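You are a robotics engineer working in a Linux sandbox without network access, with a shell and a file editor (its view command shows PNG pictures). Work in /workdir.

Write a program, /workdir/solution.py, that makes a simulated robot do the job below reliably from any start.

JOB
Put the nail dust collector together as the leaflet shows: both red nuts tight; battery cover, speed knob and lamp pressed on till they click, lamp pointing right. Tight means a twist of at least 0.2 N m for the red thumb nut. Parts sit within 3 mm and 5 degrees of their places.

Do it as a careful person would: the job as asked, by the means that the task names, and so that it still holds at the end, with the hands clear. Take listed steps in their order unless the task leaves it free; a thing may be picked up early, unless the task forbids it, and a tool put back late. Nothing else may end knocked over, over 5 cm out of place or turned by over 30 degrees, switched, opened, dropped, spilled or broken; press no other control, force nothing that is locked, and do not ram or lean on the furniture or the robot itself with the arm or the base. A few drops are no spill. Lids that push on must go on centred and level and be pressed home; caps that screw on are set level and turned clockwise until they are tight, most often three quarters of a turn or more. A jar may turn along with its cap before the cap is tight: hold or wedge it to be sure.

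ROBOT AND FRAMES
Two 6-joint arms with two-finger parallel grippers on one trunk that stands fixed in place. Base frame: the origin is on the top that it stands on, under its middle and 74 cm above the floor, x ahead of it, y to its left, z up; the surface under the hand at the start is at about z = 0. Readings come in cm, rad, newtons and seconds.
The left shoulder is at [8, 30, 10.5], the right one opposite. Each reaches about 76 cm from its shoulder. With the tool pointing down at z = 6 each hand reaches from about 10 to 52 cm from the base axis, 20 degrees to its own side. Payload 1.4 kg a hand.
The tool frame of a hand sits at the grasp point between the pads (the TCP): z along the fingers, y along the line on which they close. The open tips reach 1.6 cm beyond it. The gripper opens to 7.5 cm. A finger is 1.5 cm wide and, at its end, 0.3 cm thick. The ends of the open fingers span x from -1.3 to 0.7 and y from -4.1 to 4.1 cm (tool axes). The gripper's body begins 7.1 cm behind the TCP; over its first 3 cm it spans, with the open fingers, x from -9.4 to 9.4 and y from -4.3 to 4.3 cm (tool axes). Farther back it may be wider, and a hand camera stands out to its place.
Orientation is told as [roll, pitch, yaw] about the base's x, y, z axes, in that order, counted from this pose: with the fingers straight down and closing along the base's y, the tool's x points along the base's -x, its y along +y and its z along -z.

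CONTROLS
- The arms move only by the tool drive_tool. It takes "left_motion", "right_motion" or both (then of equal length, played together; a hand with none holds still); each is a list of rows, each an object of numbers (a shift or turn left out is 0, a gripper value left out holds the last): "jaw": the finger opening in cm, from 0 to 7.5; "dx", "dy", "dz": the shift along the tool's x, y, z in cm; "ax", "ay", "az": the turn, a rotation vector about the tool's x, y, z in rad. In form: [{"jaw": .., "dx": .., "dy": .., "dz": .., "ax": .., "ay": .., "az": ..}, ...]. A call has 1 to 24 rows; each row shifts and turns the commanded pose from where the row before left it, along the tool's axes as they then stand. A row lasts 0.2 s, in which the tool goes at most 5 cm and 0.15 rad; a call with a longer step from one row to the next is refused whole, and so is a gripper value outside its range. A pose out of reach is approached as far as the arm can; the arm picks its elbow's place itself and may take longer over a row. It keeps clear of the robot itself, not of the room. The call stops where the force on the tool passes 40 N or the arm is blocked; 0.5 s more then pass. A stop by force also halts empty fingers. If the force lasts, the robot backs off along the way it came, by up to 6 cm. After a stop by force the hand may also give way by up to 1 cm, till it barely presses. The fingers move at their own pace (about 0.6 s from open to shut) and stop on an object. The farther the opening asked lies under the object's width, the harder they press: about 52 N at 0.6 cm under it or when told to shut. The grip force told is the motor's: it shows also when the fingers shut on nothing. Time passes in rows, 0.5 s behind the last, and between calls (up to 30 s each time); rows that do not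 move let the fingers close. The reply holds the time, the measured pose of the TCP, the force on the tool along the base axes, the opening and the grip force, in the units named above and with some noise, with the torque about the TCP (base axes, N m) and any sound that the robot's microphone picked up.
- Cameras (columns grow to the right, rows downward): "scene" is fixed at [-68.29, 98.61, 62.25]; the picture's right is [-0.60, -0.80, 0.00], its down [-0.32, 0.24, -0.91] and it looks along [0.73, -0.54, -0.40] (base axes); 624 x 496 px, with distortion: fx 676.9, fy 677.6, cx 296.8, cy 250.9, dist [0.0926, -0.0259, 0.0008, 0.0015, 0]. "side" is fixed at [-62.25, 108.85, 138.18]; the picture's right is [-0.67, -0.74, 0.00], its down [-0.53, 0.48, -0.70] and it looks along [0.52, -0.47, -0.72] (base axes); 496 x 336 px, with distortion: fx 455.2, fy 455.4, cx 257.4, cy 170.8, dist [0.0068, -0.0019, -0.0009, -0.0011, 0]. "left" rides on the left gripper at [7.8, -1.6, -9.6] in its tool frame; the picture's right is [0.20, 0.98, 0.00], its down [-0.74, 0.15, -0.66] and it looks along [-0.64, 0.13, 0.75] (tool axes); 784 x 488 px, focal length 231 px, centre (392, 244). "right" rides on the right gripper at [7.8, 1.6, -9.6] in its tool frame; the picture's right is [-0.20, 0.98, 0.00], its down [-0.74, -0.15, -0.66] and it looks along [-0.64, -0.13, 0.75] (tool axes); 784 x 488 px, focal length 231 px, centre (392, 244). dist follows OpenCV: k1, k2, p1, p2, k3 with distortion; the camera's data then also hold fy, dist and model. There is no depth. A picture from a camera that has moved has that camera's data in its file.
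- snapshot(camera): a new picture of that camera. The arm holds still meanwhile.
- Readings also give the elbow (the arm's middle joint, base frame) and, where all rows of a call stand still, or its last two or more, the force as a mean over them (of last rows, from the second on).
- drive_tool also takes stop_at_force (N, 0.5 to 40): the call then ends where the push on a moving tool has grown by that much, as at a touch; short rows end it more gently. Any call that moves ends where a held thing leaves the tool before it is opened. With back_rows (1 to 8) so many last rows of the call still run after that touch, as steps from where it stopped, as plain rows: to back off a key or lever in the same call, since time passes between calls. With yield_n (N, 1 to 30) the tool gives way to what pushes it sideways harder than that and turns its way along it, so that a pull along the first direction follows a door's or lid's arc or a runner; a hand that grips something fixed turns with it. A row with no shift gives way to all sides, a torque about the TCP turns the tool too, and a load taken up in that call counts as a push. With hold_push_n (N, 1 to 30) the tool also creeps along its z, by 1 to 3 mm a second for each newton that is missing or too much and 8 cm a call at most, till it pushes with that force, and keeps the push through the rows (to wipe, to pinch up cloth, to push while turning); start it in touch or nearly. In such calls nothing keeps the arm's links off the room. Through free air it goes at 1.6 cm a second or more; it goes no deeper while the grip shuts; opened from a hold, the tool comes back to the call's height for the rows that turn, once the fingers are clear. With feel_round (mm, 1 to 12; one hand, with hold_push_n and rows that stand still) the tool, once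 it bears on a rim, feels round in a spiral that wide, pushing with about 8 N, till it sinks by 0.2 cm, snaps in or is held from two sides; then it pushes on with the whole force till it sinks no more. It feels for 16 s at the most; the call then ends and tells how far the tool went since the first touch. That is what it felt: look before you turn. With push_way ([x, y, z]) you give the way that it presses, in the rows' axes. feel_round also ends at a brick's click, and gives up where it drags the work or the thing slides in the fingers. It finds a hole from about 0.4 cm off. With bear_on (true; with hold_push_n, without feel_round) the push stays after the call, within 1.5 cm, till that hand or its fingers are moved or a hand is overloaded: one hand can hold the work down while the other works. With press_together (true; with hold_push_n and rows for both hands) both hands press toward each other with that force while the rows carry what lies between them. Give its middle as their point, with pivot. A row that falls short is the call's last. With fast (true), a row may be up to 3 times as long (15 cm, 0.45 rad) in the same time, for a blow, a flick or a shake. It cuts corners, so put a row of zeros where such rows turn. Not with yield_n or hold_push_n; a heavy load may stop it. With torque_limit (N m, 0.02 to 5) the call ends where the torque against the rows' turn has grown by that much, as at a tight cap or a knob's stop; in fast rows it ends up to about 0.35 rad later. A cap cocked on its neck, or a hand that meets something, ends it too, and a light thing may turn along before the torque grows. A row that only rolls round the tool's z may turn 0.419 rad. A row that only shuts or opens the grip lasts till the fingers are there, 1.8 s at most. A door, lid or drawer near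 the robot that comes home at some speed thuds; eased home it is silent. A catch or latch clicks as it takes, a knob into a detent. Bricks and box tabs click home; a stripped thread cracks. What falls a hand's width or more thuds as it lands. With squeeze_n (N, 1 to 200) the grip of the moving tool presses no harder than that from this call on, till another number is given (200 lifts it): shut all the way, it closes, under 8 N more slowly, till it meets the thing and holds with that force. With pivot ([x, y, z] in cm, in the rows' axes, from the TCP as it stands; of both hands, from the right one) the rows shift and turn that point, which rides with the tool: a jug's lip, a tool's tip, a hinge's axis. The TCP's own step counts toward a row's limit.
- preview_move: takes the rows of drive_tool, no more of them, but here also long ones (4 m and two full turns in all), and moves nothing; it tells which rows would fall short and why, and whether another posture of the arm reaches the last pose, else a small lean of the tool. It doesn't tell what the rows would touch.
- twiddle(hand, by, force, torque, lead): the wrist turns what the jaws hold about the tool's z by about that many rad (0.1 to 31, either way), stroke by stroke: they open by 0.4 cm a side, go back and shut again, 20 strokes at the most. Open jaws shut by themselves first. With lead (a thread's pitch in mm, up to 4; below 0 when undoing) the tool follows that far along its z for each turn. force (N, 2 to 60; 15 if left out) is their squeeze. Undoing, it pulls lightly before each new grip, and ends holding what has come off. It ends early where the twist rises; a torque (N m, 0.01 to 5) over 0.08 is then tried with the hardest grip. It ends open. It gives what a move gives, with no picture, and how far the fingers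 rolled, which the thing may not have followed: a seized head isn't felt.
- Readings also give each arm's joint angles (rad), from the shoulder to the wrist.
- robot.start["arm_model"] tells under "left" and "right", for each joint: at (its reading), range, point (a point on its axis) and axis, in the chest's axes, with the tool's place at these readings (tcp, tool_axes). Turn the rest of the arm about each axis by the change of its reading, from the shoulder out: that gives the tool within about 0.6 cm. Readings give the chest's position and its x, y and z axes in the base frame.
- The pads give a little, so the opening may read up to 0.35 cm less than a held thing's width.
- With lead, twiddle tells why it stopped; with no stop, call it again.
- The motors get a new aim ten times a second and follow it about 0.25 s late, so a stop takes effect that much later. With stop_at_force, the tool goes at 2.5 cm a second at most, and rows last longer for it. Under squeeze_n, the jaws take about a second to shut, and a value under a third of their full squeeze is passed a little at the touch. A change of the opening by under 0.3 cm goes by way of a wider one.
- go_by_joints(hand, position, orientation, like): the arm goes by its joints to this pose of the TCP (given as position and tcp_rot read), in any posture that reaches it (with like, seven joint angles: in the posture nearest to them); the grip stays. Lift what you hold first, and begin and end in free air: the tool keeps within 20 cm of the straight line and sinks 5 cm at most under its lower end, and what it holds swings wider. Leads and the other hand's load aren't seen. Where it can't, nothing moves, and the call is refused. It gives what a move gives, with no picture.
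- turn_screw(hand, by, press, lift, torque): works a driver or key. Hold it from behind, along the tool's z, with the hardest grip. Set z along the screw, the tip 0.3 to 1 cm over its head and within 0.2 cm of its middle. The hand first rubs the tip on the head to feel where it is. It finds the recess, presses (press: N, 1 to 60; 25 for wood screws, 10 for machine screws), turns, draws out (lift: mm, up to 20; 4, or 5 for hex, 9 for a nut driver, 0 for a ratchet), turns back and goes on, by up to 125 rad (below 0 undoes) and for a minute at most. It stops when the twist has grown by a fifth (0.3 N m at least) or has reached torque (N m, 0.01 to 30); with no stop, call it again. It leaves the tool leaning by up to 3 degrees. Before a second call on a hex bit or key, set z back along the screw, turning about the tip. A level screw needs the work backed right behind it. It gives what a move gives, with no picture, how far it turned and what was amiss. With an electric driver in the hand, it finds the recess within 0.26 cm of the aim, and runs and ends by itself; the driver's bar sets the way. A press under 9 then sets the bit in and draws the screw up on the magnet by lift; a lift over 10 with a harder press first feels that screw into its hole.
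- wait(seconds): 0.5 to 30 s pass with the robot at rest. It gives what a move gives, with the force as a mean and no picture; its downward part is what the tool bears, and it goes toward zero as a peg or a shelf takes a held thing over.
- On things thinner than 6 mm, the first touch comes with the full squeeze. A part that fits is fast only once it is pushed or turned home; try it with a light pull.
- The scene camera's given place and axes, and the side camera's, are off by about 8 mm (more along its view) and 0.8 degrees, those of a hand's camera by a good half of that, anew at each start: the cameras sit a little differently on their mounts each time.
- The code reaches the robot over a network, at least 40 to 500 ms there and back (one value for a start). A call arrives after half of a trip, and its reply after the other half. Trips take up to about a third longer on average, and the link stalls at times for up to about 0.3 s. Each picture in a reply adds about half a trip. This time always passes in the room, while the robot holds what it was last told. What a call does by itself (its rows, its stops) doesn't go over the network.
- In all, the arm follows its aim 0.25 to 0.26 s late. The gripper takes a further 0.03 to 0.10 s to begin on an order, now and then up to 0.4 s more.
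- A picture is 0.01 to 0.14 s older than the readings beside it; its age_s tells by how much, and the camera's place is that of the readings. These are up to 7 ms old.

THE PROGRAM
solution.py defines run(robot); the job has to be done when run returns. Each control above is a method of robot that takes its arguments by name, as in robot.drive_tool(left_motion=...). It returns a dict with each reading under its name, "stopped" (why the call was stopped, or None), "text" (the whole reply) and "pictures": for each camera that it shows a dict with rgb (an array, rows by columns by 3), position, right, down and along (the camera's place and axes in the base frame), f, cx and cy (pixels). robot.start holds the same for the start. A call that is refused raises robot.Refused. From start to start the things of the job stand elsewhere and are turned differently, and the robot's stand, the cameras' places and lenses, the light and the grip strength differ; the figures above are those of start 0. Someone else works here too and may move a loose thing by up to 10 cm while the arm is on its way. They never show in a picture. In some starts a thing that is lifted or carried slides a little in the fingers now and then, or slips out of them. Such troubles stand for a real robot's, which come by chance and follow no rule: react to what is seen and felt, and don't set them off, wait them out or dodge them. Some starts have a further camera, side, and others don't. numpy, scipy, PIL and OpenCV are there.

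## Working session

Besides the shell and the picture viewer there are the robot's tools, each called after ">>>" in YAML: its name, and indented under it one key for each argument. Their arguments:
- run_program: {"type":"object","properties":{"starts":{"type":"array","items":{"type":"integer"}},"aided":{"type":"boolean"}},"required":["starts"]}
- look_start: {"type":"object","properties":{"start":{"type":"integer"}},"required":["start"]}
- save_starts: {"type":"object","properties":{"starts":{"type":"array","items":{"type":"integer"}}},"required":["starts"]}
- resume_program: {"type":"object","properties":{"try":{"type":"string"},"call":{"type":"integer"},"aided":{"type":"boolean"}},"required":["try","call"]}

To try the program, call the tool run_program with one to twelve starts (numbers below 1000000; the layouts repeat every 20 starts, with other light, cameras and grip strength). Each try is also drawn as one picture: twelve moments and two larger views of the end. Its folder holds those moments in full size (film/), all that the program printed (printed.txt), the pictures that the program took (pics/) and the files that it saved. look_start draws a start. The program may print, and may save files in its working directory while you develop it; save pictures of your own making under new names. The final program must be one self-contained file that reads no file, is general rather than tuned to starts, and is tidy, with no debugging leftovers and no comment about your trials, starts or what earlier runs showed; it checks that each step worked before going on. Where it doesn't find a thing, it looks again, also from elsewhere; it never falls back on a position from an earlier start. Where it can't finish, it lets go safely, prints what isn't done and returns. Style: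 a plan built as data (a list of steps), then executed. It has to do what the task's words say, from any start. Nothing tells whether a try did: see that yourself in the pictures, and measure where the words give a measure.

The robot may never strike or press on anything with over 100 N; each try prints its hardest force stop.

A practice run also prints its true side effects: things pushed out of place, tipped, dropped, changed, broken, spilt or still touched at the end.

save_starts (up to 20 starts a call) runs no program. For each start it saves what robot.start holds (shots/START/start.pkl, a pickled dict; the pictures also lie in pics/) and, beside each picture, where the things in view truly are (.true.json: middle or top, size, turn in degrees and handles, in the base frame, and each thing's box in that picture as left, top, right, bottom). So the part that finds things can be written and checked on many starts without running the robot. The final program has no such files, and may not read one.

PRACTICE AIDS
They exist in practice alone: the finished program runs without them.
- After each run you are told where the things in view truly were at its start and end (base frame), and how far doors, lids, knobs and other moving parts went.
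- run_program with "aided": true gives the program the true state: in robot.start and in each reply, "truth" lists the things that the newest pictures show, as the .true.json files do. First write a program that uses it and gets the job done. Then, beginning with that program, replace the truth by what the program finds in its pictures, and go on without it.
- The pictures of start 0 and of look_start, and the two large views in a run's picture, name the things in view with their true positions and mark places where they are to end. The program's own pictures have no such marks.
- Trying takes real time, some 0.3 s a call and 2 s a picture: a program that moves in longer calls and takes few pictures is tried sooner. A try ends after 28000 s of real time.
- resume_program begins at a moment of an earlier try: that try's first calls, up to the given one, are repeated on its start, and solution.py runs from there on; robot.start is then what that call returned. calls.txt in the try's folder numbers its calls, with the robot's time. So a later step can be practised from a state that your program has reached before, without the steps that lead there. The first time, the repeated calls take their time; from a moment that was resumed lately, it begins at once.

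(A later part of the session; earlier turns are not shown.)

```bash
cd /workdir && md5sum solution.py sol34.py && wc src/*.py && cat ed.py && cat src/k_job.py
```

```text
5d25a45a300d36e3e7955d20d1fa3650  solution.py
5d25a45a300d36e3e7955d20d1fa3650  sol34.py
   94   345  2687 src/a_geometry.py
   63   442  2947 src/b_kinematics.py
  225  1368 10971 src/c_shapes.py
  166  1182  8734 src/d_arm.py
  205  1306 10725 src/e_vision.py
  228  1392 11652 src/f_scene.py
   77   465  4374 src/g_finder.py
   98   621  4773 src/h_parts.py
  208  1341 11178 src/i_planner.py
  102   584  5194 src/j_driver.py
  420  2248 20833 src/k_job.py
   56   158  1649 src/l_plan.py
 1942 11452 95717 total
def sub(f,a,b):
    import glob
    f=glob.glob(f'/workdir/src/{f}_*.py')[0] if len(f)==1 else f
    s=open(f).read();assert s.count(a)==1,(f,a,s.count(a));open(f,'w').write(s.replace(a,b))
def cut(f,a,b,new):
    import glob
    f=glob.glob(f'/workdir/src/{f}_*.py')[0] if len(f)==1 else f
    s=open(f).read();i=s.index(a);j=s.index(b,i+1) if b else len(s);open(f,'w').write(s[:i]+new+s[j:])


# ---------------------------------------------------------------- the job

SURVEY = ([(0, 30, 29, 0.3, 0, 0), (-1.1, 22, 25, 0.19, 0, 0)]
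          + [(swing, 20, 30.5, 0.41, -0.55, 1.57) for swing in (-1.3, -0.65, 0, 0.65, 1.3)]
          + [(1.1, 22, 25, 0.19, 0, 0)]
          + [(swing, 34, 31, 0.42, 0.55, -1.57) for swing in (1.4, 0.8, 0.2, -0.4, -1.0)])
LOOKOUTS = np.array([posture(swing, reach, 27, 0.32, -0.35 * spin, spin)
                     for swing, reach, spin in lattice(np.linspace(-1.75, 1.75, 11), (16, 26, 36), (-1.5, 0, 1.5))])
MAX_LEAD = np.array([0.55, 0.55, 1.5 * DEG])
LIGHT_SQUEEZE, FULL_SQUEEZE = 20, 200
PUSHES = (7, 11, 16, 22)
SNUG, TIGHT, VERY_TIGHT = 0.15, 0.31, 0.44
GRIPPED = spread([0.12, 0.03, 0.09], 1.2)
MAX_TURNS, MAX_PECKS = 10, 30


class Missing(Trouble):
    """A thing is not where it should be."""

    def __init__(self, thing):
        super().__init__("the %s is not where it should be" % thing.name)
        self.thing = thing


class Job:
    """The skills that the plan's steps are made of."""

    def __init__(self, robot):
        self.arms = [Arm(hand, robot.start) for hand in SIDES]
        self.housing, self.leaflet = Thing("housing", housing_shape()), Thing("leaflet", leaflet_shape())
        self.parts = {part.name: part for part in make_parts()}
        self.scene = Scene(self.arms, [self.housing, self.leaflet, *self.parts.values()])
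        self.planner, self.driver = Planner(self.scene), Driver(robot, self.arms)
        self.pressed = set()

    # Looking

    def survey(self):
        self.driver.move({arm: posture(arm.aim[0], 34, 29, 0.35, *arm.aim[4:]) for arm in self.arms})
        views = []
        for stop in SURVEY:
            self.driver.move({arm: posture(*stop) for arm in self.arms}, still=1)
            views += [self.driver.picture(arm) for arm in self.arms]
        for arm in self.arms:
            calibrate_mount([view for view in views if view.arm is arm])
        self.scene.calibrate(views)
        for things in ([self.housing], [self.leaflet], self.parts.values()):
            self.find(things, views)
        self.planner.footholds += [thing.pose[Y, 3] for thing in self.scene.known()]
        self.driver.move({arm: arm.parked for arm in self.arms})

    def find(self, things, views, area=TABLE):
        """Seeks the things in these pictures; what has been seen standing before may also have fallen over."""
        aside = [other for other in self.scene.things if other in things or other.carrier in things]
        chart = Chart(views, [(other.shape, other.pose) for other in self.scene.known(aside)], area)
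        for thing in things:
            stances = [(np.eye(4), thing.period)]
            if thing.local is not None:
                stances += [(stance, 2 * np.pi) for stance in thing.shape.toppled(thing.period)]
            thing.found, poses = False, []
            for stance in stances:
                free = (pose for pose in chart.candidates(thing.shape, *stance)
                        if self.planner.room_at(apply(pose, thing.shape.spots), self.scene.carried(thing)).min() > 0)
                poses += itertools.islice(free, 3)
            thing.found = self.locate(thing, views, poses) > 0.28
        for view in views:
            self.scene.observe(view, self.scene.known())

    def locate(self, thing, views, poses=()):
        """Puts a thing where it fits best: at one of these poses on the table, or on or near its seat; tells how well."""
        guesses = [(1, pose, on_table(pose) + (thing is self.leaflet) * spread([2, 0, 0], 0), None) for pose in poses]
        if thing.carrier is self.housing:
            guesses += [(1, thing.pose, LOOSE, self.housing), (1.1, self.nearest_seat(thing), SEATED, self.housing)]
        tried = [(favour, *self.scene.try_out(thing, views, *guess)) for favour, *guess in guesses]
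        if not tried:
            return 0
        _, fit, guess = max(tried, key=lambda option: option[0] * option[1])
        self.scene.put(thing, *guess)
        DEV(self, thing, "FOUND", np.array([t[1] for t in tried]), thing.pose[:3, 3], thing.fallen)
        return fit

    def look(self, arm, *wanted, least=RECOGNISED):
        """Takes a picture in which the wanted things have to match at least so well, unless something hides them."""
        view = self.driver.picture(arm)
        matches = self.scene.observe(view, self.scene.known([self.leaflet, *self.scene.carried(self.scene.other(arm))]))
        arm.nudge, arm.nudged_at = view.nudge, view.joints
        for thing in wanted:
            if matches.get(thing, 1) <= least:
                raise Missing(thing)
        return view

    def look_over(self, points, count, but=()):
        """Pictures from the lookouts of the empty hands that together show these points best."""
        bodies = [(thing.shape, thing.pose) for thing in self.scene.known(but)]
        stops = [(arm, joints) for arm in self.arms if not self.scene.carried(arm)
                 for joints in LOOKOUTS[self.planner.room(arm, LOOKOUTS, MAX_JAW) > 2]]
        shown = np.array([self.driver.outlook(*stop).shows(points, bodies) for stop in stops])
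        chosen = []
        for _ in range(count):
            chosen.append(shown.sum(1).argmax())
            shown *= np.where(shown[chosen[-1]] > 0, 0.4, 1)
            shown[chosen[-1]] = 0
        views = []
        for arm, joints in (stops[k] for k in sorted(set(chosen))):
            self.travel(arm, joints)
            views.append(self.look(arm))
        return views

    def search(self, thing):
        """Looks for a thing from new places: round where it was last, and then all over the table."""
        areas = [(TABLE, 14)]
        if thing.found:
            areas.insert(0, (thing.pose[:2, 3] + np.array([[-1], [1]]) * (13 + thing.shape.radius), 4))
        for area, count in areas:
            self.find([thing], self.look_over(lattice(*np.linspace(*area, 3 * count).T, [1]), count, [thing]), area)
            if thing.found:
                return
        raise Trouble("the %s is nowhere to be seen" % thing.name)

    def nearest_seat(self, part):
        seats = self.housing.pose @ part.seat @ part.twins
        return seats[norm(to_twist(inv(seats) @ part.pose)[:, 3:]).argmin()]

    def judge(self, part):
        """Decides whether a part sits on its seat; if so, it is from then on a landmark of the housing."""
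        seat = self.nearest_seat(part)
        x, y, *_, yaw = to_twist(inv(seat) @ part.pose)
        rise = apply(part.pose - seat, part.shape.outline)[:, Z].max()
        seated = np.hypot(x, y) < 0.7 and -1 < rise < part.home + 0.17 and (abs(yaw) < 4 * DEG or part.period == ROUND)
        DEV(self, part, "JUDGE", off(self, part) / _U, round(rise, 2), seated)
        if seated:
            doubt = spread([0.07, 0.07, 0.03 + 0.5 * (rise > 0.4)], [0.2, 0.2, 0.6])
            self.scene.put(part, seat @ turn(Z, yaw), doubt, self.housing)
        part.seated = seated

    def clicked(self, part):
        """Whether the last sound from the part's catch was that of its taking."""
        sounds = [sound for sound, at in self.driver.clicks
                  if part is min(self.pressed, key=lambda other: norm((self.housing.pose @ other.seat)[:3, 3] - at))]
        return sounds[-1:] == ["snap"]

    # Moving

    def travel(self, arm, joints, short=0):
        """Moves an arm to a posture, or to so many cm short of it, with the other arm out of the way."""
        if joints is not arm.parked:
            self.park(self.scene.other(arm))
        postures, paces = self.planner.route(arm, joints)
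        far = norm(arm.motor_pose(postures)[:, :3, 3] - arm.motor_pose(joints)[:3, 3]) >= short
        if far[1:].any():
            end = np.flatnonzero(far)[-1] + 1
            self.driver.move({arm: postures[:end]}, pace=paces[:end])

    def park(self, arm):
        if norm(arm.joints - arm.parked) > 0.05:
            self.travel(arm, arm.parked)

    def jaws(self, arm, opening, **options):
        self.driver.call("drive_tool", **{arm.hand + "_motion": [{"jaw": float(opening)}]}, **options)

    # Handling

    @staticmethod
    def holds(arm, part):
        return arm.squeeze > 8 and part.grip.width - 0.5 < arm.gap < 1.1 * part.grip.width + 0.3

    def check_grip(self, arm, part):
        if not self.holds(arm, part):
            raise Missing(part)

    def grasp(self, arm, part, grip, roll=0.0):
        """Brings the fingers round a part and shuts them; if they meet anything else, they let go where they are."""
        part.grip, expected = grip, part.pose
        self.travel(arm, arm.joints_for(grip.ways(arm, part.pose, roll)[1]), short=8)
        self.jaws(arm, grip.opening(WIDE))
        self.look(arm, part, least=0.3)
        self.travel(arm, arm.joints_for(grip.ways(arm, part.pose, roll)[1]))
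        self.scene.unsettle(part, on_table(part.pose) / 50)
        self.look(arm, part, least=0.4)
        if norm(apply(part.pose - expected, part.shape.spots)).max() > 1.1:
            raise Missing(part)
        self.driver.glide(arm, raised(part.pose @ grip.rolled(roll), 0.1))
        self.look(arm)
        self.driver.settle(arm, part.pose @ grip.rolled(roll), 0.12)
        self.jaws(arm, 0, squeeze_n=FULL_SQUEEZE)
        if not self.holds(arm, part):
            self.let_go(arm, part)
            raise Missing(part)

    def pick(self, arm, part, grip, roll):
        """Lifts a part; in a hand that leans sideways it may stay level or lean along."""
        self.grasp(arm, part, grip, roll)
        halfway = grip.rolled(roll / 2) @ inv(grip.pose)
        doubt = (1 + 18 * abs(roll)) * carried_over(GRIPPED, grip.pose @ PADS) + np.outer(*[to_twist(halfway)] * 2)
        held = inv(arm.pose) @ part.pose @ halfway
        self.scene.put(part, arm.pose @ shift(y=-(held @ grip.pose @ PADS)[Y, 3]) @ held, doubt, arm)
        self.driver.glide(arm, arm.eased(raised(arm.pose, 2)))
        self.check_grip(arm, part)
        self.look(arm, part)

    def let_go(self, arm, part):
        self.driver.follow({arm: arm.joints})
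        self.jaws(arm, max(part.grip.opening(NARROW), min(arm.gap + NARROW, MAX_JAW)))
        self.driver.glide(arm, arm.eased(part.pose @ part.grip.standoff @ inv(part.pose) @ arm.pose))

    def set_down(self, arm, part, pose):
        self.travel(arm, arm.joints_for(raised(pose, HOVER) @ inv(part.local)))
        self.look(arm)
        self.driver.follow({arm: self.driver.line(arm, raised(pose, -0.35) @ inv(part.local))}, pace=0.1)
        self.scene.put(part, pose, FLAT / 2)
        self.let_go(arm, part)
        self.look(arm, part)

    def put_aside(self, arm, part):
        self.set_down(arm, part, self.planner.resting_place(arm, part, [(0, arm, part.grip)]))

    def fetch(self, part):
        """Gets the part into a hand that can mount it, if need be by way of the table; returns its place in the housing."""
        for thing in (self.housing, part):
            if not thing.found:
                self.search(thing)
        mountings = self.planner.mountings(part, self.housing.pose @ part.seat)
        detour, roll = mountings[0][0] + DETOUR, 0
        for _ in range(3):
            if part.carrier not in self.arms:
                options = [(min(cost, detour), *how) for cost, *how in mountings]
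                if part.fallen:
                    options = [(0, arm, grip) for arm in self.arms for grip in part.steep_grips]
                _, arm, grip, roll = self.planner.picking(part, part.pose, options)
                if arm is None:
                    raise Trouble("the %s or its seat is out of reach" % part.name)
                DEV(self, part, "PICK", arm.hand, round(grip.tilt / DEG), round(roll / DEG), grip.width)
                self.pick(arm, part, grip, roll)
            arm, part.grip = part.carrier, replace(part.grip, pose=inv(part.local))
            cost, pose = self.planner.placing(arm, part, self.housing.pose @ part.seat @ part.twins, part.grip)
            if cost < detour + 1.5 and abs(part.local[Y, Z]) < 0.1 and abs(roll) < 0.15 and part.grip.tilt < 42 * DEG:
                return inv(self.housing.pose) @ pose
            DEV(self, part, "RELAY", cost, detour)
            self.set_down(arm, part, self.planner.resting_place(arm, part, mountings))
        raise Trouble("no grip on the %s suits its seat" % part.name)

    def insert(self, arm, part, place):
        """Lowers the part into its place, trying the likeliest spot left whenever it lands on a rim; tells whether it is in."""
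        spots = lattice(*[np.linspace(-0.4, 0.4, 21)] * 2) - 0.04 * (place @ inv(part.local))[:2, X]
        chances = (1 + (norm(spots - spots.mean(0)) / 0.18) ** 2) ** -2
        lead, lag, lift, pecks = np.zeros(3), 0.1, [], 0

        def at(level):
            x, y, yaw = np.r_[spots[chances.argmax()], 0] + lead
            return arm.joints_for(self.housing.pose @ shift(x, y, level - lag) @ place @ turn(Z, yaw) @ inv(part.local))

        def offset():
            pose = inv(self.housing.pose) @ part.pose
            return np.r_[(pose - place)[:3, 3], to_twist(inv(place) @ pose)[5]]

        self.scene.unsettle(self.housing, FLAT / 100)
        for short in (8, 0):
            self.travel(arm, at(part.travel + HOVER), short)
            self.check_grip(arm, part)
            self.scene.unsettle(part, part.looseness / 100)
            self.look(arm, self.housing, part)
        for _ in range(2 * MAX_PECKS):
            before, spot = offset()[Z], spots[chances.argmax()]
            engaged = before < part.travel - 0.4
            level = before - (0.5 if engaged else 0.38)
            self.driver.follow({arm: lift + [at(level)]}, pace=0.1)
            self.check_grip(arm, part)
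            blocked, lift = before - 0.12 < offset()[Z] < part.travel + 0.4, []
            if blocked and pecks % 4 == 0:
                self.scene.unsettle(part, part.looseness / 100)
                self.look(arm)
            x, y, height, yaw = offset()
            DEV(self, part, "ins", offset() / [1, 1, 1, DEG], spot, lead / [1, 1, DEG], round(lag, 2), blocked)
            if blocked and height < part.home - max(0.14 - 0.02 * pecks, 0):
                return True
            if blocked and pecks == MAX_PECKS:
                return engaged and height < 2 * part.home
            if height > part.travel + 0.4:
                lag = np.clip(lag + 0.7 * (height - level), -0.5, 0.8)
            if blocked or not engaged:
                lead = np.clip(lead + 0.55 * (np.r_[spot, 0] - [x, y, yaw]), -MAX_LEAD, MAX_LEAD)
            if blocked:
                for tried, weight in (((x, y), 0.8), (spot, 0.25)):
                    chances *= 1 - weight * np.exp(-(norm(spots - tried) / (0.07 + 0.003 * pecks)) ** 2)
                lift, pecks = [at(height + 0.65)], pecks + 1
        return False

    def mount(self, part):
        """Fetches the part and puts it in; if it does not go in, it is laid down to be gripped anew."""
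        place = self.fetch(part)
        if not self.insert(part.carrier, part, place):
            self.put_aside(part.carrier, part)
            raise Trouble("the %s does not go in" % part.name)
        return part.carrier

    def regrip(self, part):
        _, arm, grip, _ = self.planner.picking(part, part.pose, [(0, arm, grip) for arm in self.arms for grip in part.grips])
        if arm is None:
            raise Trouble("the %s is out of reach" % part.name)
        self.grasp(arm, part, grip)
        return arm

    def release(self, arm, part):
        """Lets go of a mounted part and checks that it sits."""
        seat = self.nearest_seat(part)
        self.scene.put(part, raised(seat, max(min((part.pose - seat)[Z, 3], part.home - 0.28), 0)), SEATED, self.housing)
        self.let_go(arm, part)
        self.look(arm, self.housing, part)
        self.judge(part)
        if not part.seated:
            raise Missing(part)

    def screw(self, arm, way):
        """Makes a stroke, step by step while the nut resists and else with a light grip; tells whether it is tight."""
        torques = [0]
        for k, joints in enumerate(way):
            self.driver.follow({arm: joints})
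            torques.append(arm.torque[Z])
            if torques[-1] > VERY_TIGHT or min(torques[-4:]) > TIGHT:
                return True
            if torques[-1] < SNUG:
                self.driver.follow({arm: way[k:]}, jaw=0, squeeze_n=LIGHT_SQUEEZE)
                break
        return False

    def recover(self, trouble):
        """Frees the hands of what they do not hold, shuns the place of a hindrance, and looks for a missing thing."""
        lost = [trouble.thing] if isinstance(trouble, Missing) else []
        for arm in self.arms:
            for part in self.scene.carried(arm):
                self.jaws(arm, 0, squeeze_n=FULL_SQUEEZE)
                if not self.holds(arm, part):
                    self.scene.put(part, part.pose, LOOSE, self.housing)
                    lost = [part]
            if not self.scene.carried(arm) and arm.squeeze > 3:
                self.jaws(arm, min(arm.gap + NARROW, MAX_JAW))
        if isinstance(trouble, Hindered):
            self.park(trouble.arm)
            trouble.arm.blocked = np.vstack([trouble.arm.blocked, trouble.joints])
        for thing in lost:
            if thing.carrier in self.arms:
                self.scene.unsettle(thing, 6 * LOOSE)
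                self.look(thing.carrier)
            else:
                self.search(thing)
                if thing is not self.housing:
                    self.judge(thing)

    def withdraw(self):
        """Puts down what the hands still hold and parks them."""
        for arm in self.arms:
            for part in self.scene.carried(arm):
                self.put_aside(arm, part)
            self.park(arm)

    # The kinds of step

    def place(self, part):
        if not part.seated:
            self.release(self.mount(part), part)

    def press_on(self, part):
        self.pressed.add(part)
        if part.seated and self.clicked(part):
            return
        arm = self.regrip(part) if part.seated else self.mount(part)
        for force in PUSHES:
            if not self.clicked(part):
                lever = (inv(arm.pose) @ part.pose)[:3, 3]
                self.driver.follow({arm: arm.joints + windup(arm.joints, lever, force)}, pace=0.2)
                DEV(self, part, "push", force)
        self.release(arm, part)
        if not self.clicked(part):
            raise Trouble("the %s has not clicked" % part.name)

    def tighten(self, part):
        """Turns a nut down stroke by stroke till it is tight."""
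        def tools(angles, level):
            return self.housing.pose @ part.seat @ shift(z=level) @ turn(Z, angles) @ grip.pose

        self.place(part)
        arm, angles = max(((arm, self.planner.stroke(arm, part, self.housing.pose @ part.seat)) for arm in self.arms),
                          key=lambda option: len(option[1]))
        if len(angles) < 4:
            raise Trouble("there is no room to turn the %s" % part.name)
        DEV(self, part, "stroke", arm.hand, angles[[0, -1]] / DEG)
        grip = part.grip = part.grips[0]
        now = angles.mean()
        self.travel(arm, arm.joints_for(grip.standoff @ tools(now, 0.8)))
        self.jaws(arm, grip.opening(WIDE))
        self.look(arm, self.housing, part)
        self.driver.glide(arm, tools(now, 0.3))
        for stroke in range(int(MAX_TURNS * 2 * np.pi / np.ptp(angles))):
            self.jaws(arm, grip.opening(NARROW))
            self.driver.move({arm: arm.joints_for(tools(np.linspace(now, angles[0], 12), 0.25))})
            if stroke % 3 == 0:
                self.scene.unsettle(part, spread([0.02, 0.02, 0.15], 1))
                self.look(arm)
            self.driver.settle(arm, tools(angles[0], 0.25), 0.17)
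            self.jaws(arm, 0, squeeze_n=FULL_SQUEEZE)
            self.check_grip(arm, part)
            if self.screw(arm, arm.joints_for(tools(angles[1:], 0.1))):
                self.scene.put(part, self.housing.pose @ part.seat, SEATED, self.housing)
                return self.release(arm, part)
            now = angles[-1]
            DEV(self, part, "stroke", stroke, arm.torque, arm.squeeze)
        raise Trouble("the %s does not get tight" % part.name)

    def inspect(self, *parts):
        """Makes sure that these parts are still on, putting back what has come off."""
        for part in parts:
            (self.press_on if part in self.pressed else self.place)(part)
        views = self.look_over(np.vstack([apply(part.pose, part.shape.spots) for part in parts]), 3, parts)
        for part in parts:
            fit = self.locate(part, views)
            self.judge(part)
            if not part.seated or fit < 0.12:
                raise Missing(part)
```

```bash
cd /workdir && cat src/f_scene.py src/j_driver.py src/l_plan.py
```

```text
# ---------------------------------------------------------------- what is known of the scene

NUDGE = spread(0.08, 0.2)
FLAT = spread([0.5, 0.5, 0.01], [0.02, 0.02, 3])
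LOOSE, SEATED = spread(0.3, 4), spread(0.12, [1, 1, 1.5])
SLIDING, SINKING = spread([0.12, 0.025, 0.12], [1, 5, 1]), spread([0, 0, 0.45], 0)
PADS = shift(z=TIP - 0.4)
RECOGNISED = 0.5
ROUND = 15 * DEG


class Thing:
    """A rigid thing; its pose is kept relative to what carries it (the table, an arm or the housing)."""

    def __init__(self, name, shape, period=2 * np.pi):
        self.name, self.shape, self.period = name, shape, period
        self.carrier = self.local = None
        self.found = self.seated = False

    @property
    def pose(self):
        return self.local if self.carrier is None else self.carrier.pose @ self.local

    @property
    def looseness(self):
        """Covariance of the twist by which it may move unawares on what carries it."""
        if isinstance(self.carrier, Arm):
            return carried_over(SLIDING, inv(self.local) @ PADS) + SINKING
        if self.carrier is None:
            return on_table(self.local)
        return SEATED if self.seated else LOOSE

    @property
    def fallen(self):
        return self.pose[Z, Z] < 0.6

    def discernible(self, doubt):
        """This covariance without the turn about its own axis if the thing is round."""
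        scale = np.r_[np.ones(5), 1 if self.period > ROUND else 0.05]
        return doubt * np.outer(scale, scale)


def carried_over(doubt, pose):
    """The covariance of a twist about this pose, told in the frame in which the pose is given."""
    return adjoint(pose) @ doubt @ adjoint(pose).T


def on_table(pose):
    """Covariance of the twist by which a thing at this pose may slide about on the table."""
    return carried_over(FLAT, inv(pose) @ shift(*pose[:3, 3]))


def misfit(thing, pose):
    """Covariance of a sighting's error that comes from a shape being slightly unlike the real thing."""
    depth = np.r_[inv(pose)[:3, 3] * 0.07 / norm(thing.shape.outline[:, :2]).max(), 0, 0, 0]
    return spread(0.02, 0.08 + 1 / thing.shape.radius) + np.outer(depth, depth)


class Scene:
    """Joint estimate (a Kalman filter) of the arms' errors and the poses of all things."""

    def __init__(self, arms, things):
        self.arms, self.things = arms, things
        doubts = [np.diag(ERROR_DEVIATIONS ** 2)] * len(arms) + [np.eye(6)] * len(things)
        ends = np.cumsum([len(doubt) for doubt in doubts])
        self.slots = {owner: slice(end - len(doubt), end) for owner, doubt, end in zip(arms + things, doubts, ends)}
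        self.doubt = block_diag(*doubts)
        for arm in arms:
            self.anchor(arm)

    def anchor(self, arm):
        """Uses that the readings place the fingers within millimetres in the middle of the arm's range."""
        read = arm.foot @ shift(33.7, 0, 1.5) @ DOWN
        joints, info = solve(arm.foot, read), inv(spread(0.35, 90))
        change, self.doubt, _ = self.weigh(self.tool_slopes(arm, joints, 0), 0, info,
                                           info @ to_twist(inv(arm.model(joints, 0)) @ read))
        self.correct(change)

    def other(self, arm):
        return self.arms[1 - self.arms.index(arm)]

    def known(self, but=()):
        return [thing for thing in self.things if thing.found and thing not in but]

    def carried(self, carrier):
        return [thing for thing in self.known() if thing.carrier is carrier]

    def put(self, thing, pose, doubt, carrier=None):
        """Starts the estimate of a thing afresh at this pose in the base frame."""
        thing.carrier, thing.local = carrier, pose if carrier is None else inv(carrier.pose) @ pose
        thing.found, thing.seated, slot = True, False, self.slots[thing]
        self.doubt[slot] = self.doubt[:, slot] = 0
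        self.unsettle(thing, doubt)

    def unsettle(self, thing, doubt):
        self.doubt[self.slots[thing], self.slots[thing]] += thing.discernible(doubt)

    def tool_slopes(self, arm, joints, play):
        """How the tool's twist in this posture depends on the estimate."""
        slopes = np.zeros((6, len(self.doubt)))
        varied = arm.model(joints, play, arm.errors + 1e-6 * np.eye(len(arm.errors)))
        slopes[:, self.slots[arm]] = to_twist(inv(arm.model(joints, play)) @ varied).T / 1e-6
        return slopes

    def expect(self, view, thing):
        """A thing's pose before the camera, and how its twist depends on the estimate and on the view's nudge."""
        slopes = np.zeros((6, len(self.doubt)))
        slopes[:, self.slots[thing]] = np.eye(6)
        if thing.carrier is view.arm:
            return inv(view.arm.mount) @ thing.local, slopes, np.zeros((6, 6))
        if isinstance(thing.carrier, Thing):
            slopes[:, self.slots[thing.carrier]] = adjoint(inv(thing.local))
        from_tool = inv(view.tool) @ thing.pose
        by_nudge = -adjoint(inv(from_tool))
        return inv(view.arm.mount) @ from_tool, slopes + by_nudge @ self.tool_slopes(view.arm, view.joints, view.play), by_nudge

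    def correct(self, change):
        for arm in self.arms:
            arm.errors = arm.errors + change[self.slots[arm]]
        for thing in self.known():
            thing.local = thing.local @ from_twist(change[self.slots[thing]])

    def weigh(self, slopes, noise, info, pull):
        """Kalman step: the change of the estimate, its new doubt, and the weighted surprise."""
        shared = self.doubt @ slopes.T
        damping = inv(np.eye(len(info)) + info @ (slopes @ shared + noise))
        doubt = self.doubt - shared @ damping @ info @ shared.T
        return shared @ damping @ pull, (doubt + doubt.T) / 2, damping @ pull

    def calibrate(self, views):
        """Tunes the arms' errors till the rays to features that two pictures share meet."""
        pairs = list(shared_features(views))
        noise, total = block_diag(*[NUDGE] * len(views)), np.zeros(len(self.doubt))
        for tolerance in np.geomspace(0.08, 0.003, 12):
            cameras = [view.camera for view in views]
            to_base = [adjoint(view.tool) for view in views]
            info, pull = np.zeros_like(noise), np.zeros(len(noise))
            for i, j, first, second in pairs:
                a, b = first @ cameras[i][:3, :3].T, second @ cameras[j][:3, :3].T
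                start, end = cameras[i][:3, 3], cameras[j][:3, 3]
                normal = np.cross(a, b)
                by_a, by_b = np.cross(a, np.cross(b, end - start)), np.cross(b, np.cross(end - start, a))
                scale = np.sqrt(norm(by_a) ** 2 + norm(by_b) ** 2 + 1)
                miss = normal @ (end - start) / scale
                rows = np.c_[np.c_[-normal, by_a - np.cross(start, normal)] @ to_base[i],
                             np.c_[normal, by_b + np.cross(end, normal)] @ to_base[j]] / scale[:, None]
                weights = min(1, 30 / len(a)) / tolerance ** 2 / (1 + (miss / tolerance) ** 2) ** 2
                index = np.r_[6 * i:6 * i + 6, 6 * j:6 * j + 6]
                info[np.ix_(index, index)] += rows.T @ (rows * weights[:, None])
                pull[index] -= rows.T @ (weights * miss)
            slopes = np.vstack([self.tool_slopes(view.arm, view.joints, view.play) for view in views])
            pull += info @ (slopes @ total + np.concatenate([view.nudge for view in views]))
            change, doubt, surprise = self.weigh(slopes, noise, info, pull)
            self.correct(change - total)
            total = change
            for view, nudge in zip(views, (noise @ surprise).reshape(-1, 6)):
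                view.nudge = nudge
        self.doubt = doubt

    def predict(self, view, thing):
        """A thing's pose before the camera and the covariance of its twist."""
        pose, slopes, by_nudge = self.expect(view, thing)
        return pose, slopes @ self.doubt @ slopes.T + by_nudge @ NUDGE @ by_nudge.T

    def sight(self, view, thing, more_doubt=0):
        pose, doubt = self.predict(view, thing)
        bodies = [(other.shape, other.pose) for other in self.known([thing])]
        return view.sight(thing.shape, pose, doubt + more_doubt, lambda points: view.hides(points, bodies))

    def surprise(self, view, thing, sighting, more_doubt=0):
        """How far a sighting lies from what was expected; 1 stands for five standard deviations."""
        pose, doubt = self.predict(view, thing)
        damping = inv(np.eye(6) + sighting.info @ (doubt + more_doubt + misfit(thing, pose)))
        return sighting.twist @ damping @ sighting.info @ sighting.twist / 25

    def recognise(self, view, thing):
        """Sights a thing where it should be or else close by, in which case it is taken to have moved."""
        steady = self.sight(view, thing)
        enough = 0.85 if thing.carrier is view.arm else 0.7
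        if steady is None or steady.match > enough and self.surprise(view, thing, steady) < 1:
            return steady
        jump = thing.discernible(thing.looseness)
        moved = self.sight(view, thing, jump)
        if moved is None or moved.match <= RECOGNISED:
            return steady
        margin = 0.3 if isinstance(thing.carrier, Thing) else -0.05 if self.surprise(view, thing, steady) > 1 else 0.1
        if thing.carrier is view.arm:
            margin += 0.35 * self.surprise(view, thing, moved, jump)
        if moved.match < steady.match + margin:
            return steady
        self.unsettle(thing, jump * (self.surprise(view, thing, moved) > 1))
        return moved

    def sightings(self, thing, views):
        """Sights a thing in the pictures that show it best."""
        bodies = [(other.shape, other.pose) for other in self.known([thing])]

        def showing(view):
            points = apply(inv(view.camera) @ thing.pose, thing.shape.points[::len(thing.shape.points) // 25])
            return np.mean(~view.hides(points, bodies)) ** 2 / norm(points).mean()

        return list(filter(None, (self.sight(view, thing) for view in sorted(views, key=showing)[-4:])))

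    def try_out(self, thing, views, pose, doubt, carrier):
        """Moves a guess to where most pictures put the thing; returns how well its edges and colour then fit, and the guess."""
        self.put(thing, pose, doubt, carrier)
        twists = [s.twist for s in self.sightings(thing, views) if s.match > RECOGNISED]
        guess = pose @ from_twist(np.median(twists + [np.zeros(6)], 0)), doubt / 6, carrier
        self.put(thing, *guess)
        return np.mean([s.match * s.tint for s in self.sightings(thing, views)] or 0), guess

    def observe(self, view, things):
        """Updates the estimate from a picture; returns how well those of the things match that should show in it."""
        view.nudge = np.zeros(6)
        sightings = {thing: self.recognise(view, thing) for thing in things}
        self.last = sightings
        seen = {thing: s for thing, s in sightings.items() if s and s.match > RECOGNISED}
        if seen:
            poses, slopes, by_nudge = zip(*(self.expect(view, thing) for thing in seen))
            slopes, by_nudge = np.vstack(slopes), np.vstack(by_nudge)
            noise = by_nudge @ NUDGE @ by_nudge.T + block_diag(*map(misfit, seen, poses))
            change, self.doubt, surprise = self.weigh(slopes, noise, block_diag(*[s.info for s in seen.values()]),
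                                                      np.concatenate([s.pull for s in seen.values()]))
            self.correct(change)
            view.nudge = NUDGE @ by_nudge.T @ surprise
        return {thing: s.match for thing, s in sightings.items() if s and s.length > 15 * thing.shape.radius}


# ---------------------------------------------------------------- moving

ROW_KEYS = ("dx", "dy", "dz", "ax", "ay", "az")
ROWS_PER_CALL = 24
HAND_LENGTH = 25


class Hindered(Trouble):
    """An arm did not get where it was sent."""

    def __init__(self, arm, reason):
        super().__init__("the %s arm was held up (%s)" % (arm.hand, reason))
        self.arm, self.joints = arm, arm.joints


class Driver:
    """Turns wished-for postures into calls to the robot and keeps the arms' readings current."""

    def __init__(self, robot, arms):
        self.robot, self.arms = robot, arms
        self.clicks = []

    def call(self, control, **arguments):
        try:
            reply = getattr(self.robot, control)(**arguments)
        except self.robot.Refused as refusal:
            raise Trouble("%s was refused: %s" % (control, refusal)) from refusal
        for arm in self.arms:
            arm.note(reply)
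            if arm.hand + "_motion" in arguments:
                self.clicks += [(sound, arm.pose[:3, 3]) for sound in re.findall("snap|pop", str(reply.get("heard")))]
        return reply

    def picture(self, arm):
        return View(arm, self.robot.snapshot(camera=arm.hand)["pictures"][arm.hand], self.arms)

    def outlook(self, arm, joints):
        """A stand-in view that tells what would show from this posture."""
        moved = copy(arm)
        moved.joints = joints
        return View(moved, self.robot.start["pictures"][arm.hand], [moved])

    def follow(self, ways, pace=1.0, jaw=None, still=0, **options):
        """Leads each arm from its aim through its postures, easing in and out; returns what stopped it, if anything."""
        timed = {}
        for arm, postures in ways.items():
            knots = np.vstack([arm.aim, postures])
            if np.isnan(knots).any():
                raise Trouble("a pose is out of the %s arm's reach" % arm.hand)
            dense = np.vstack([knots[0], *np.linspace(knots[:-1], knots[1:], 11, axis=1)[:, 1:]])
            tools = arm.motor_pose(dense)
            steps = to_twist(inv(tools[:-1]) @ tools[1:])
            rows = np.max([norm(steps[:, :3]) / 4, norm(steps[:, 3:]) / 0.14, abs(np.diff(dense, axis=0)).max(1) / 0.16], 0)
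            timed[arm] = dense, np.r_[0, np.cumsum(rows / np.repeat(pace * np.ones(len(knots) - 1), 10) + 1e-9)]
        count = int(np.ceil(max(clock[-1] for _, clock in timed.values())))
        shares = np.cumsum([0, 0.5] + [1] * (count - 1) + [0.5, 0.2] if count > 1 else [0, 1])
        motions, passed = {}, {}
        for arm, (dense, clock) in timed.items():
            passed[arm] = np.transpose([np.interp(shares / shares[-1] * clock[-1], clock, joint) for joint in dense.T])
            tools = arm.motor_pose(passed[arm])
            motions[arm] = [dict(zip(ROW_KEYS, row)) for row in to_twist(inv(tools[:-1]) @ tools[1:]).tolist()] + [{}] * still
            if jaw is not None:
                motions[arm][0]["jaw"] = float(jaw)
        for first in range(0, len(shares) - 1 + still, ROWS_PER_CALL):
            for arm in ways:
                for arm.aim in passed[arm][first:first + ROWS_PER_CALL + 1]:
                    arm.pass_through(np.clip(arm.passed, arm.aim - STICKING, arm.aim + STICKING))
            reply = self.call("drive_tool", **options,
                              **{arm.hand + "_motion": rows[first:first + ROWS_PER_CALL] for arm, rows in motions.items()})
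            shortfalls = re.findall(r"short by ([\d.]+) cm and ([\d.]+) rad", reply["text"])
            if reply["stopped"] or any(float(cm) + HAND_LENGTH * float(rad) > 0.6 for cm, rad in shortfalls):
                for arm in ways:
                    arm.aim = arm.joints
                return reply["stopped"] or "the robot goes no farther"
        return None

    def move(self, ways, **options):
        """The same through free air, where it is trouble to be stopped or to lag behind."""
        reason = self.follow(ways, **options)
        for arm in ways:
            lag = to_twist(inv(arm.motor_pose(arm.joints)) @ arm.motor_pose(arm.aim))
            arm.aim = np.clip(arm.aim, arm.joints - 2 * STICKING, arm.joints + 2 * STICKING)
            if reason or norm(lag[:3]) + HAND_LENGTH * norm(lag[3:]) > 3.2:
                raise Hindered(arm, reason or "it lags behind")

    @staticmethod
    def line(arm, tool):
        """Postures along the straight line from the arm's aim to this true pose."""
        start = arm.tool_at(arm.aim)
        return arm.joints_for(start @ from_twist(np.linspace(0, 1, 7)[1:, None] * to_twist(inv(start) @ tool)))

    def glide(self, arm, tool):
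        self.move({arm: self.line(arm, tool)}, pace=0.4)

    def settle(self, arm, tool, tolerance):
        """Corrects for the joints' friction till the fingertips lie where this pose puts them, ever less strictly."""
        wanted = arm.joints_for(tool)
        for tries in range(10):
            if norm((arm.pose - tool)[:3] @ [0, 0, TIP, 1] * [1, 1, 0.7]) < max(tolerance, 0.06 * tries):
                break
            aim = arm.aim + 0.8 * (wanted - arm.joints)
            self.move({arm: np.clip(aim, wanted - 1.5 * STICKING, wanted + 1.5 * STICKING)})


# ---------------------------------------------------------------- the plan

ATTEMPTS = 12
MISHAPS = (Trouble, ValueError, LookupError, ArithmeticError, cv2.error)
PLAN = [
    (Job.survey,),
    (Job.place, "fan"),
    (Job.place, "first nut"),
    (Job.tighten, "first nut"),
    (Job.place, "second nut"),
    (Job.tighten, "second nut"),
    (Job.place, "filter"),
    (Job.place, "grille"),
    (Job.place, "battery"),
    (Job.press_on, "battery cover"),
    (Job.press_on, "speed knob"),
    (Job.place, "wrist rest"),
    (Job.press_on, "lamp"),
    (Job.place, "brush"),
    (Job.inspect, "grille", "battery cover", "speed knob", "wrist rest", "lamp", "brush"),
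    (Job.withdraw,),
]


def describe(step):
    return ("%s %s" % (step[0].__name__.replace("_", " "), ", ".join(step[1:]))).strip()


def perform(job, step):
    """Does a step, recovering from trouble and trying again; tells whether it worked."""
    skill, *names = step
    trouble = None
    for _ in range(ATTEMPTS):
        try:
            if trouble:
                job.recover(trouble)
            skill(job, *(job.parts[name] for name in names))
            return True
        except MISHAPS as error:
            print("%s: %s" % (describe(step), error))
            trouble = error
    return False


def run(robot):
    job = Job(robot)
    for number, step in enumerate(PLAN):
        if not perform(job, step):
            with suppress(*MISHAPS):
                job.recover(None)
            perform(job, PLAN[-1])
            print("Not done:", "; ".join(map(describe, PLAN[number:])))
            return
    print("The dust collector is put together.")
```

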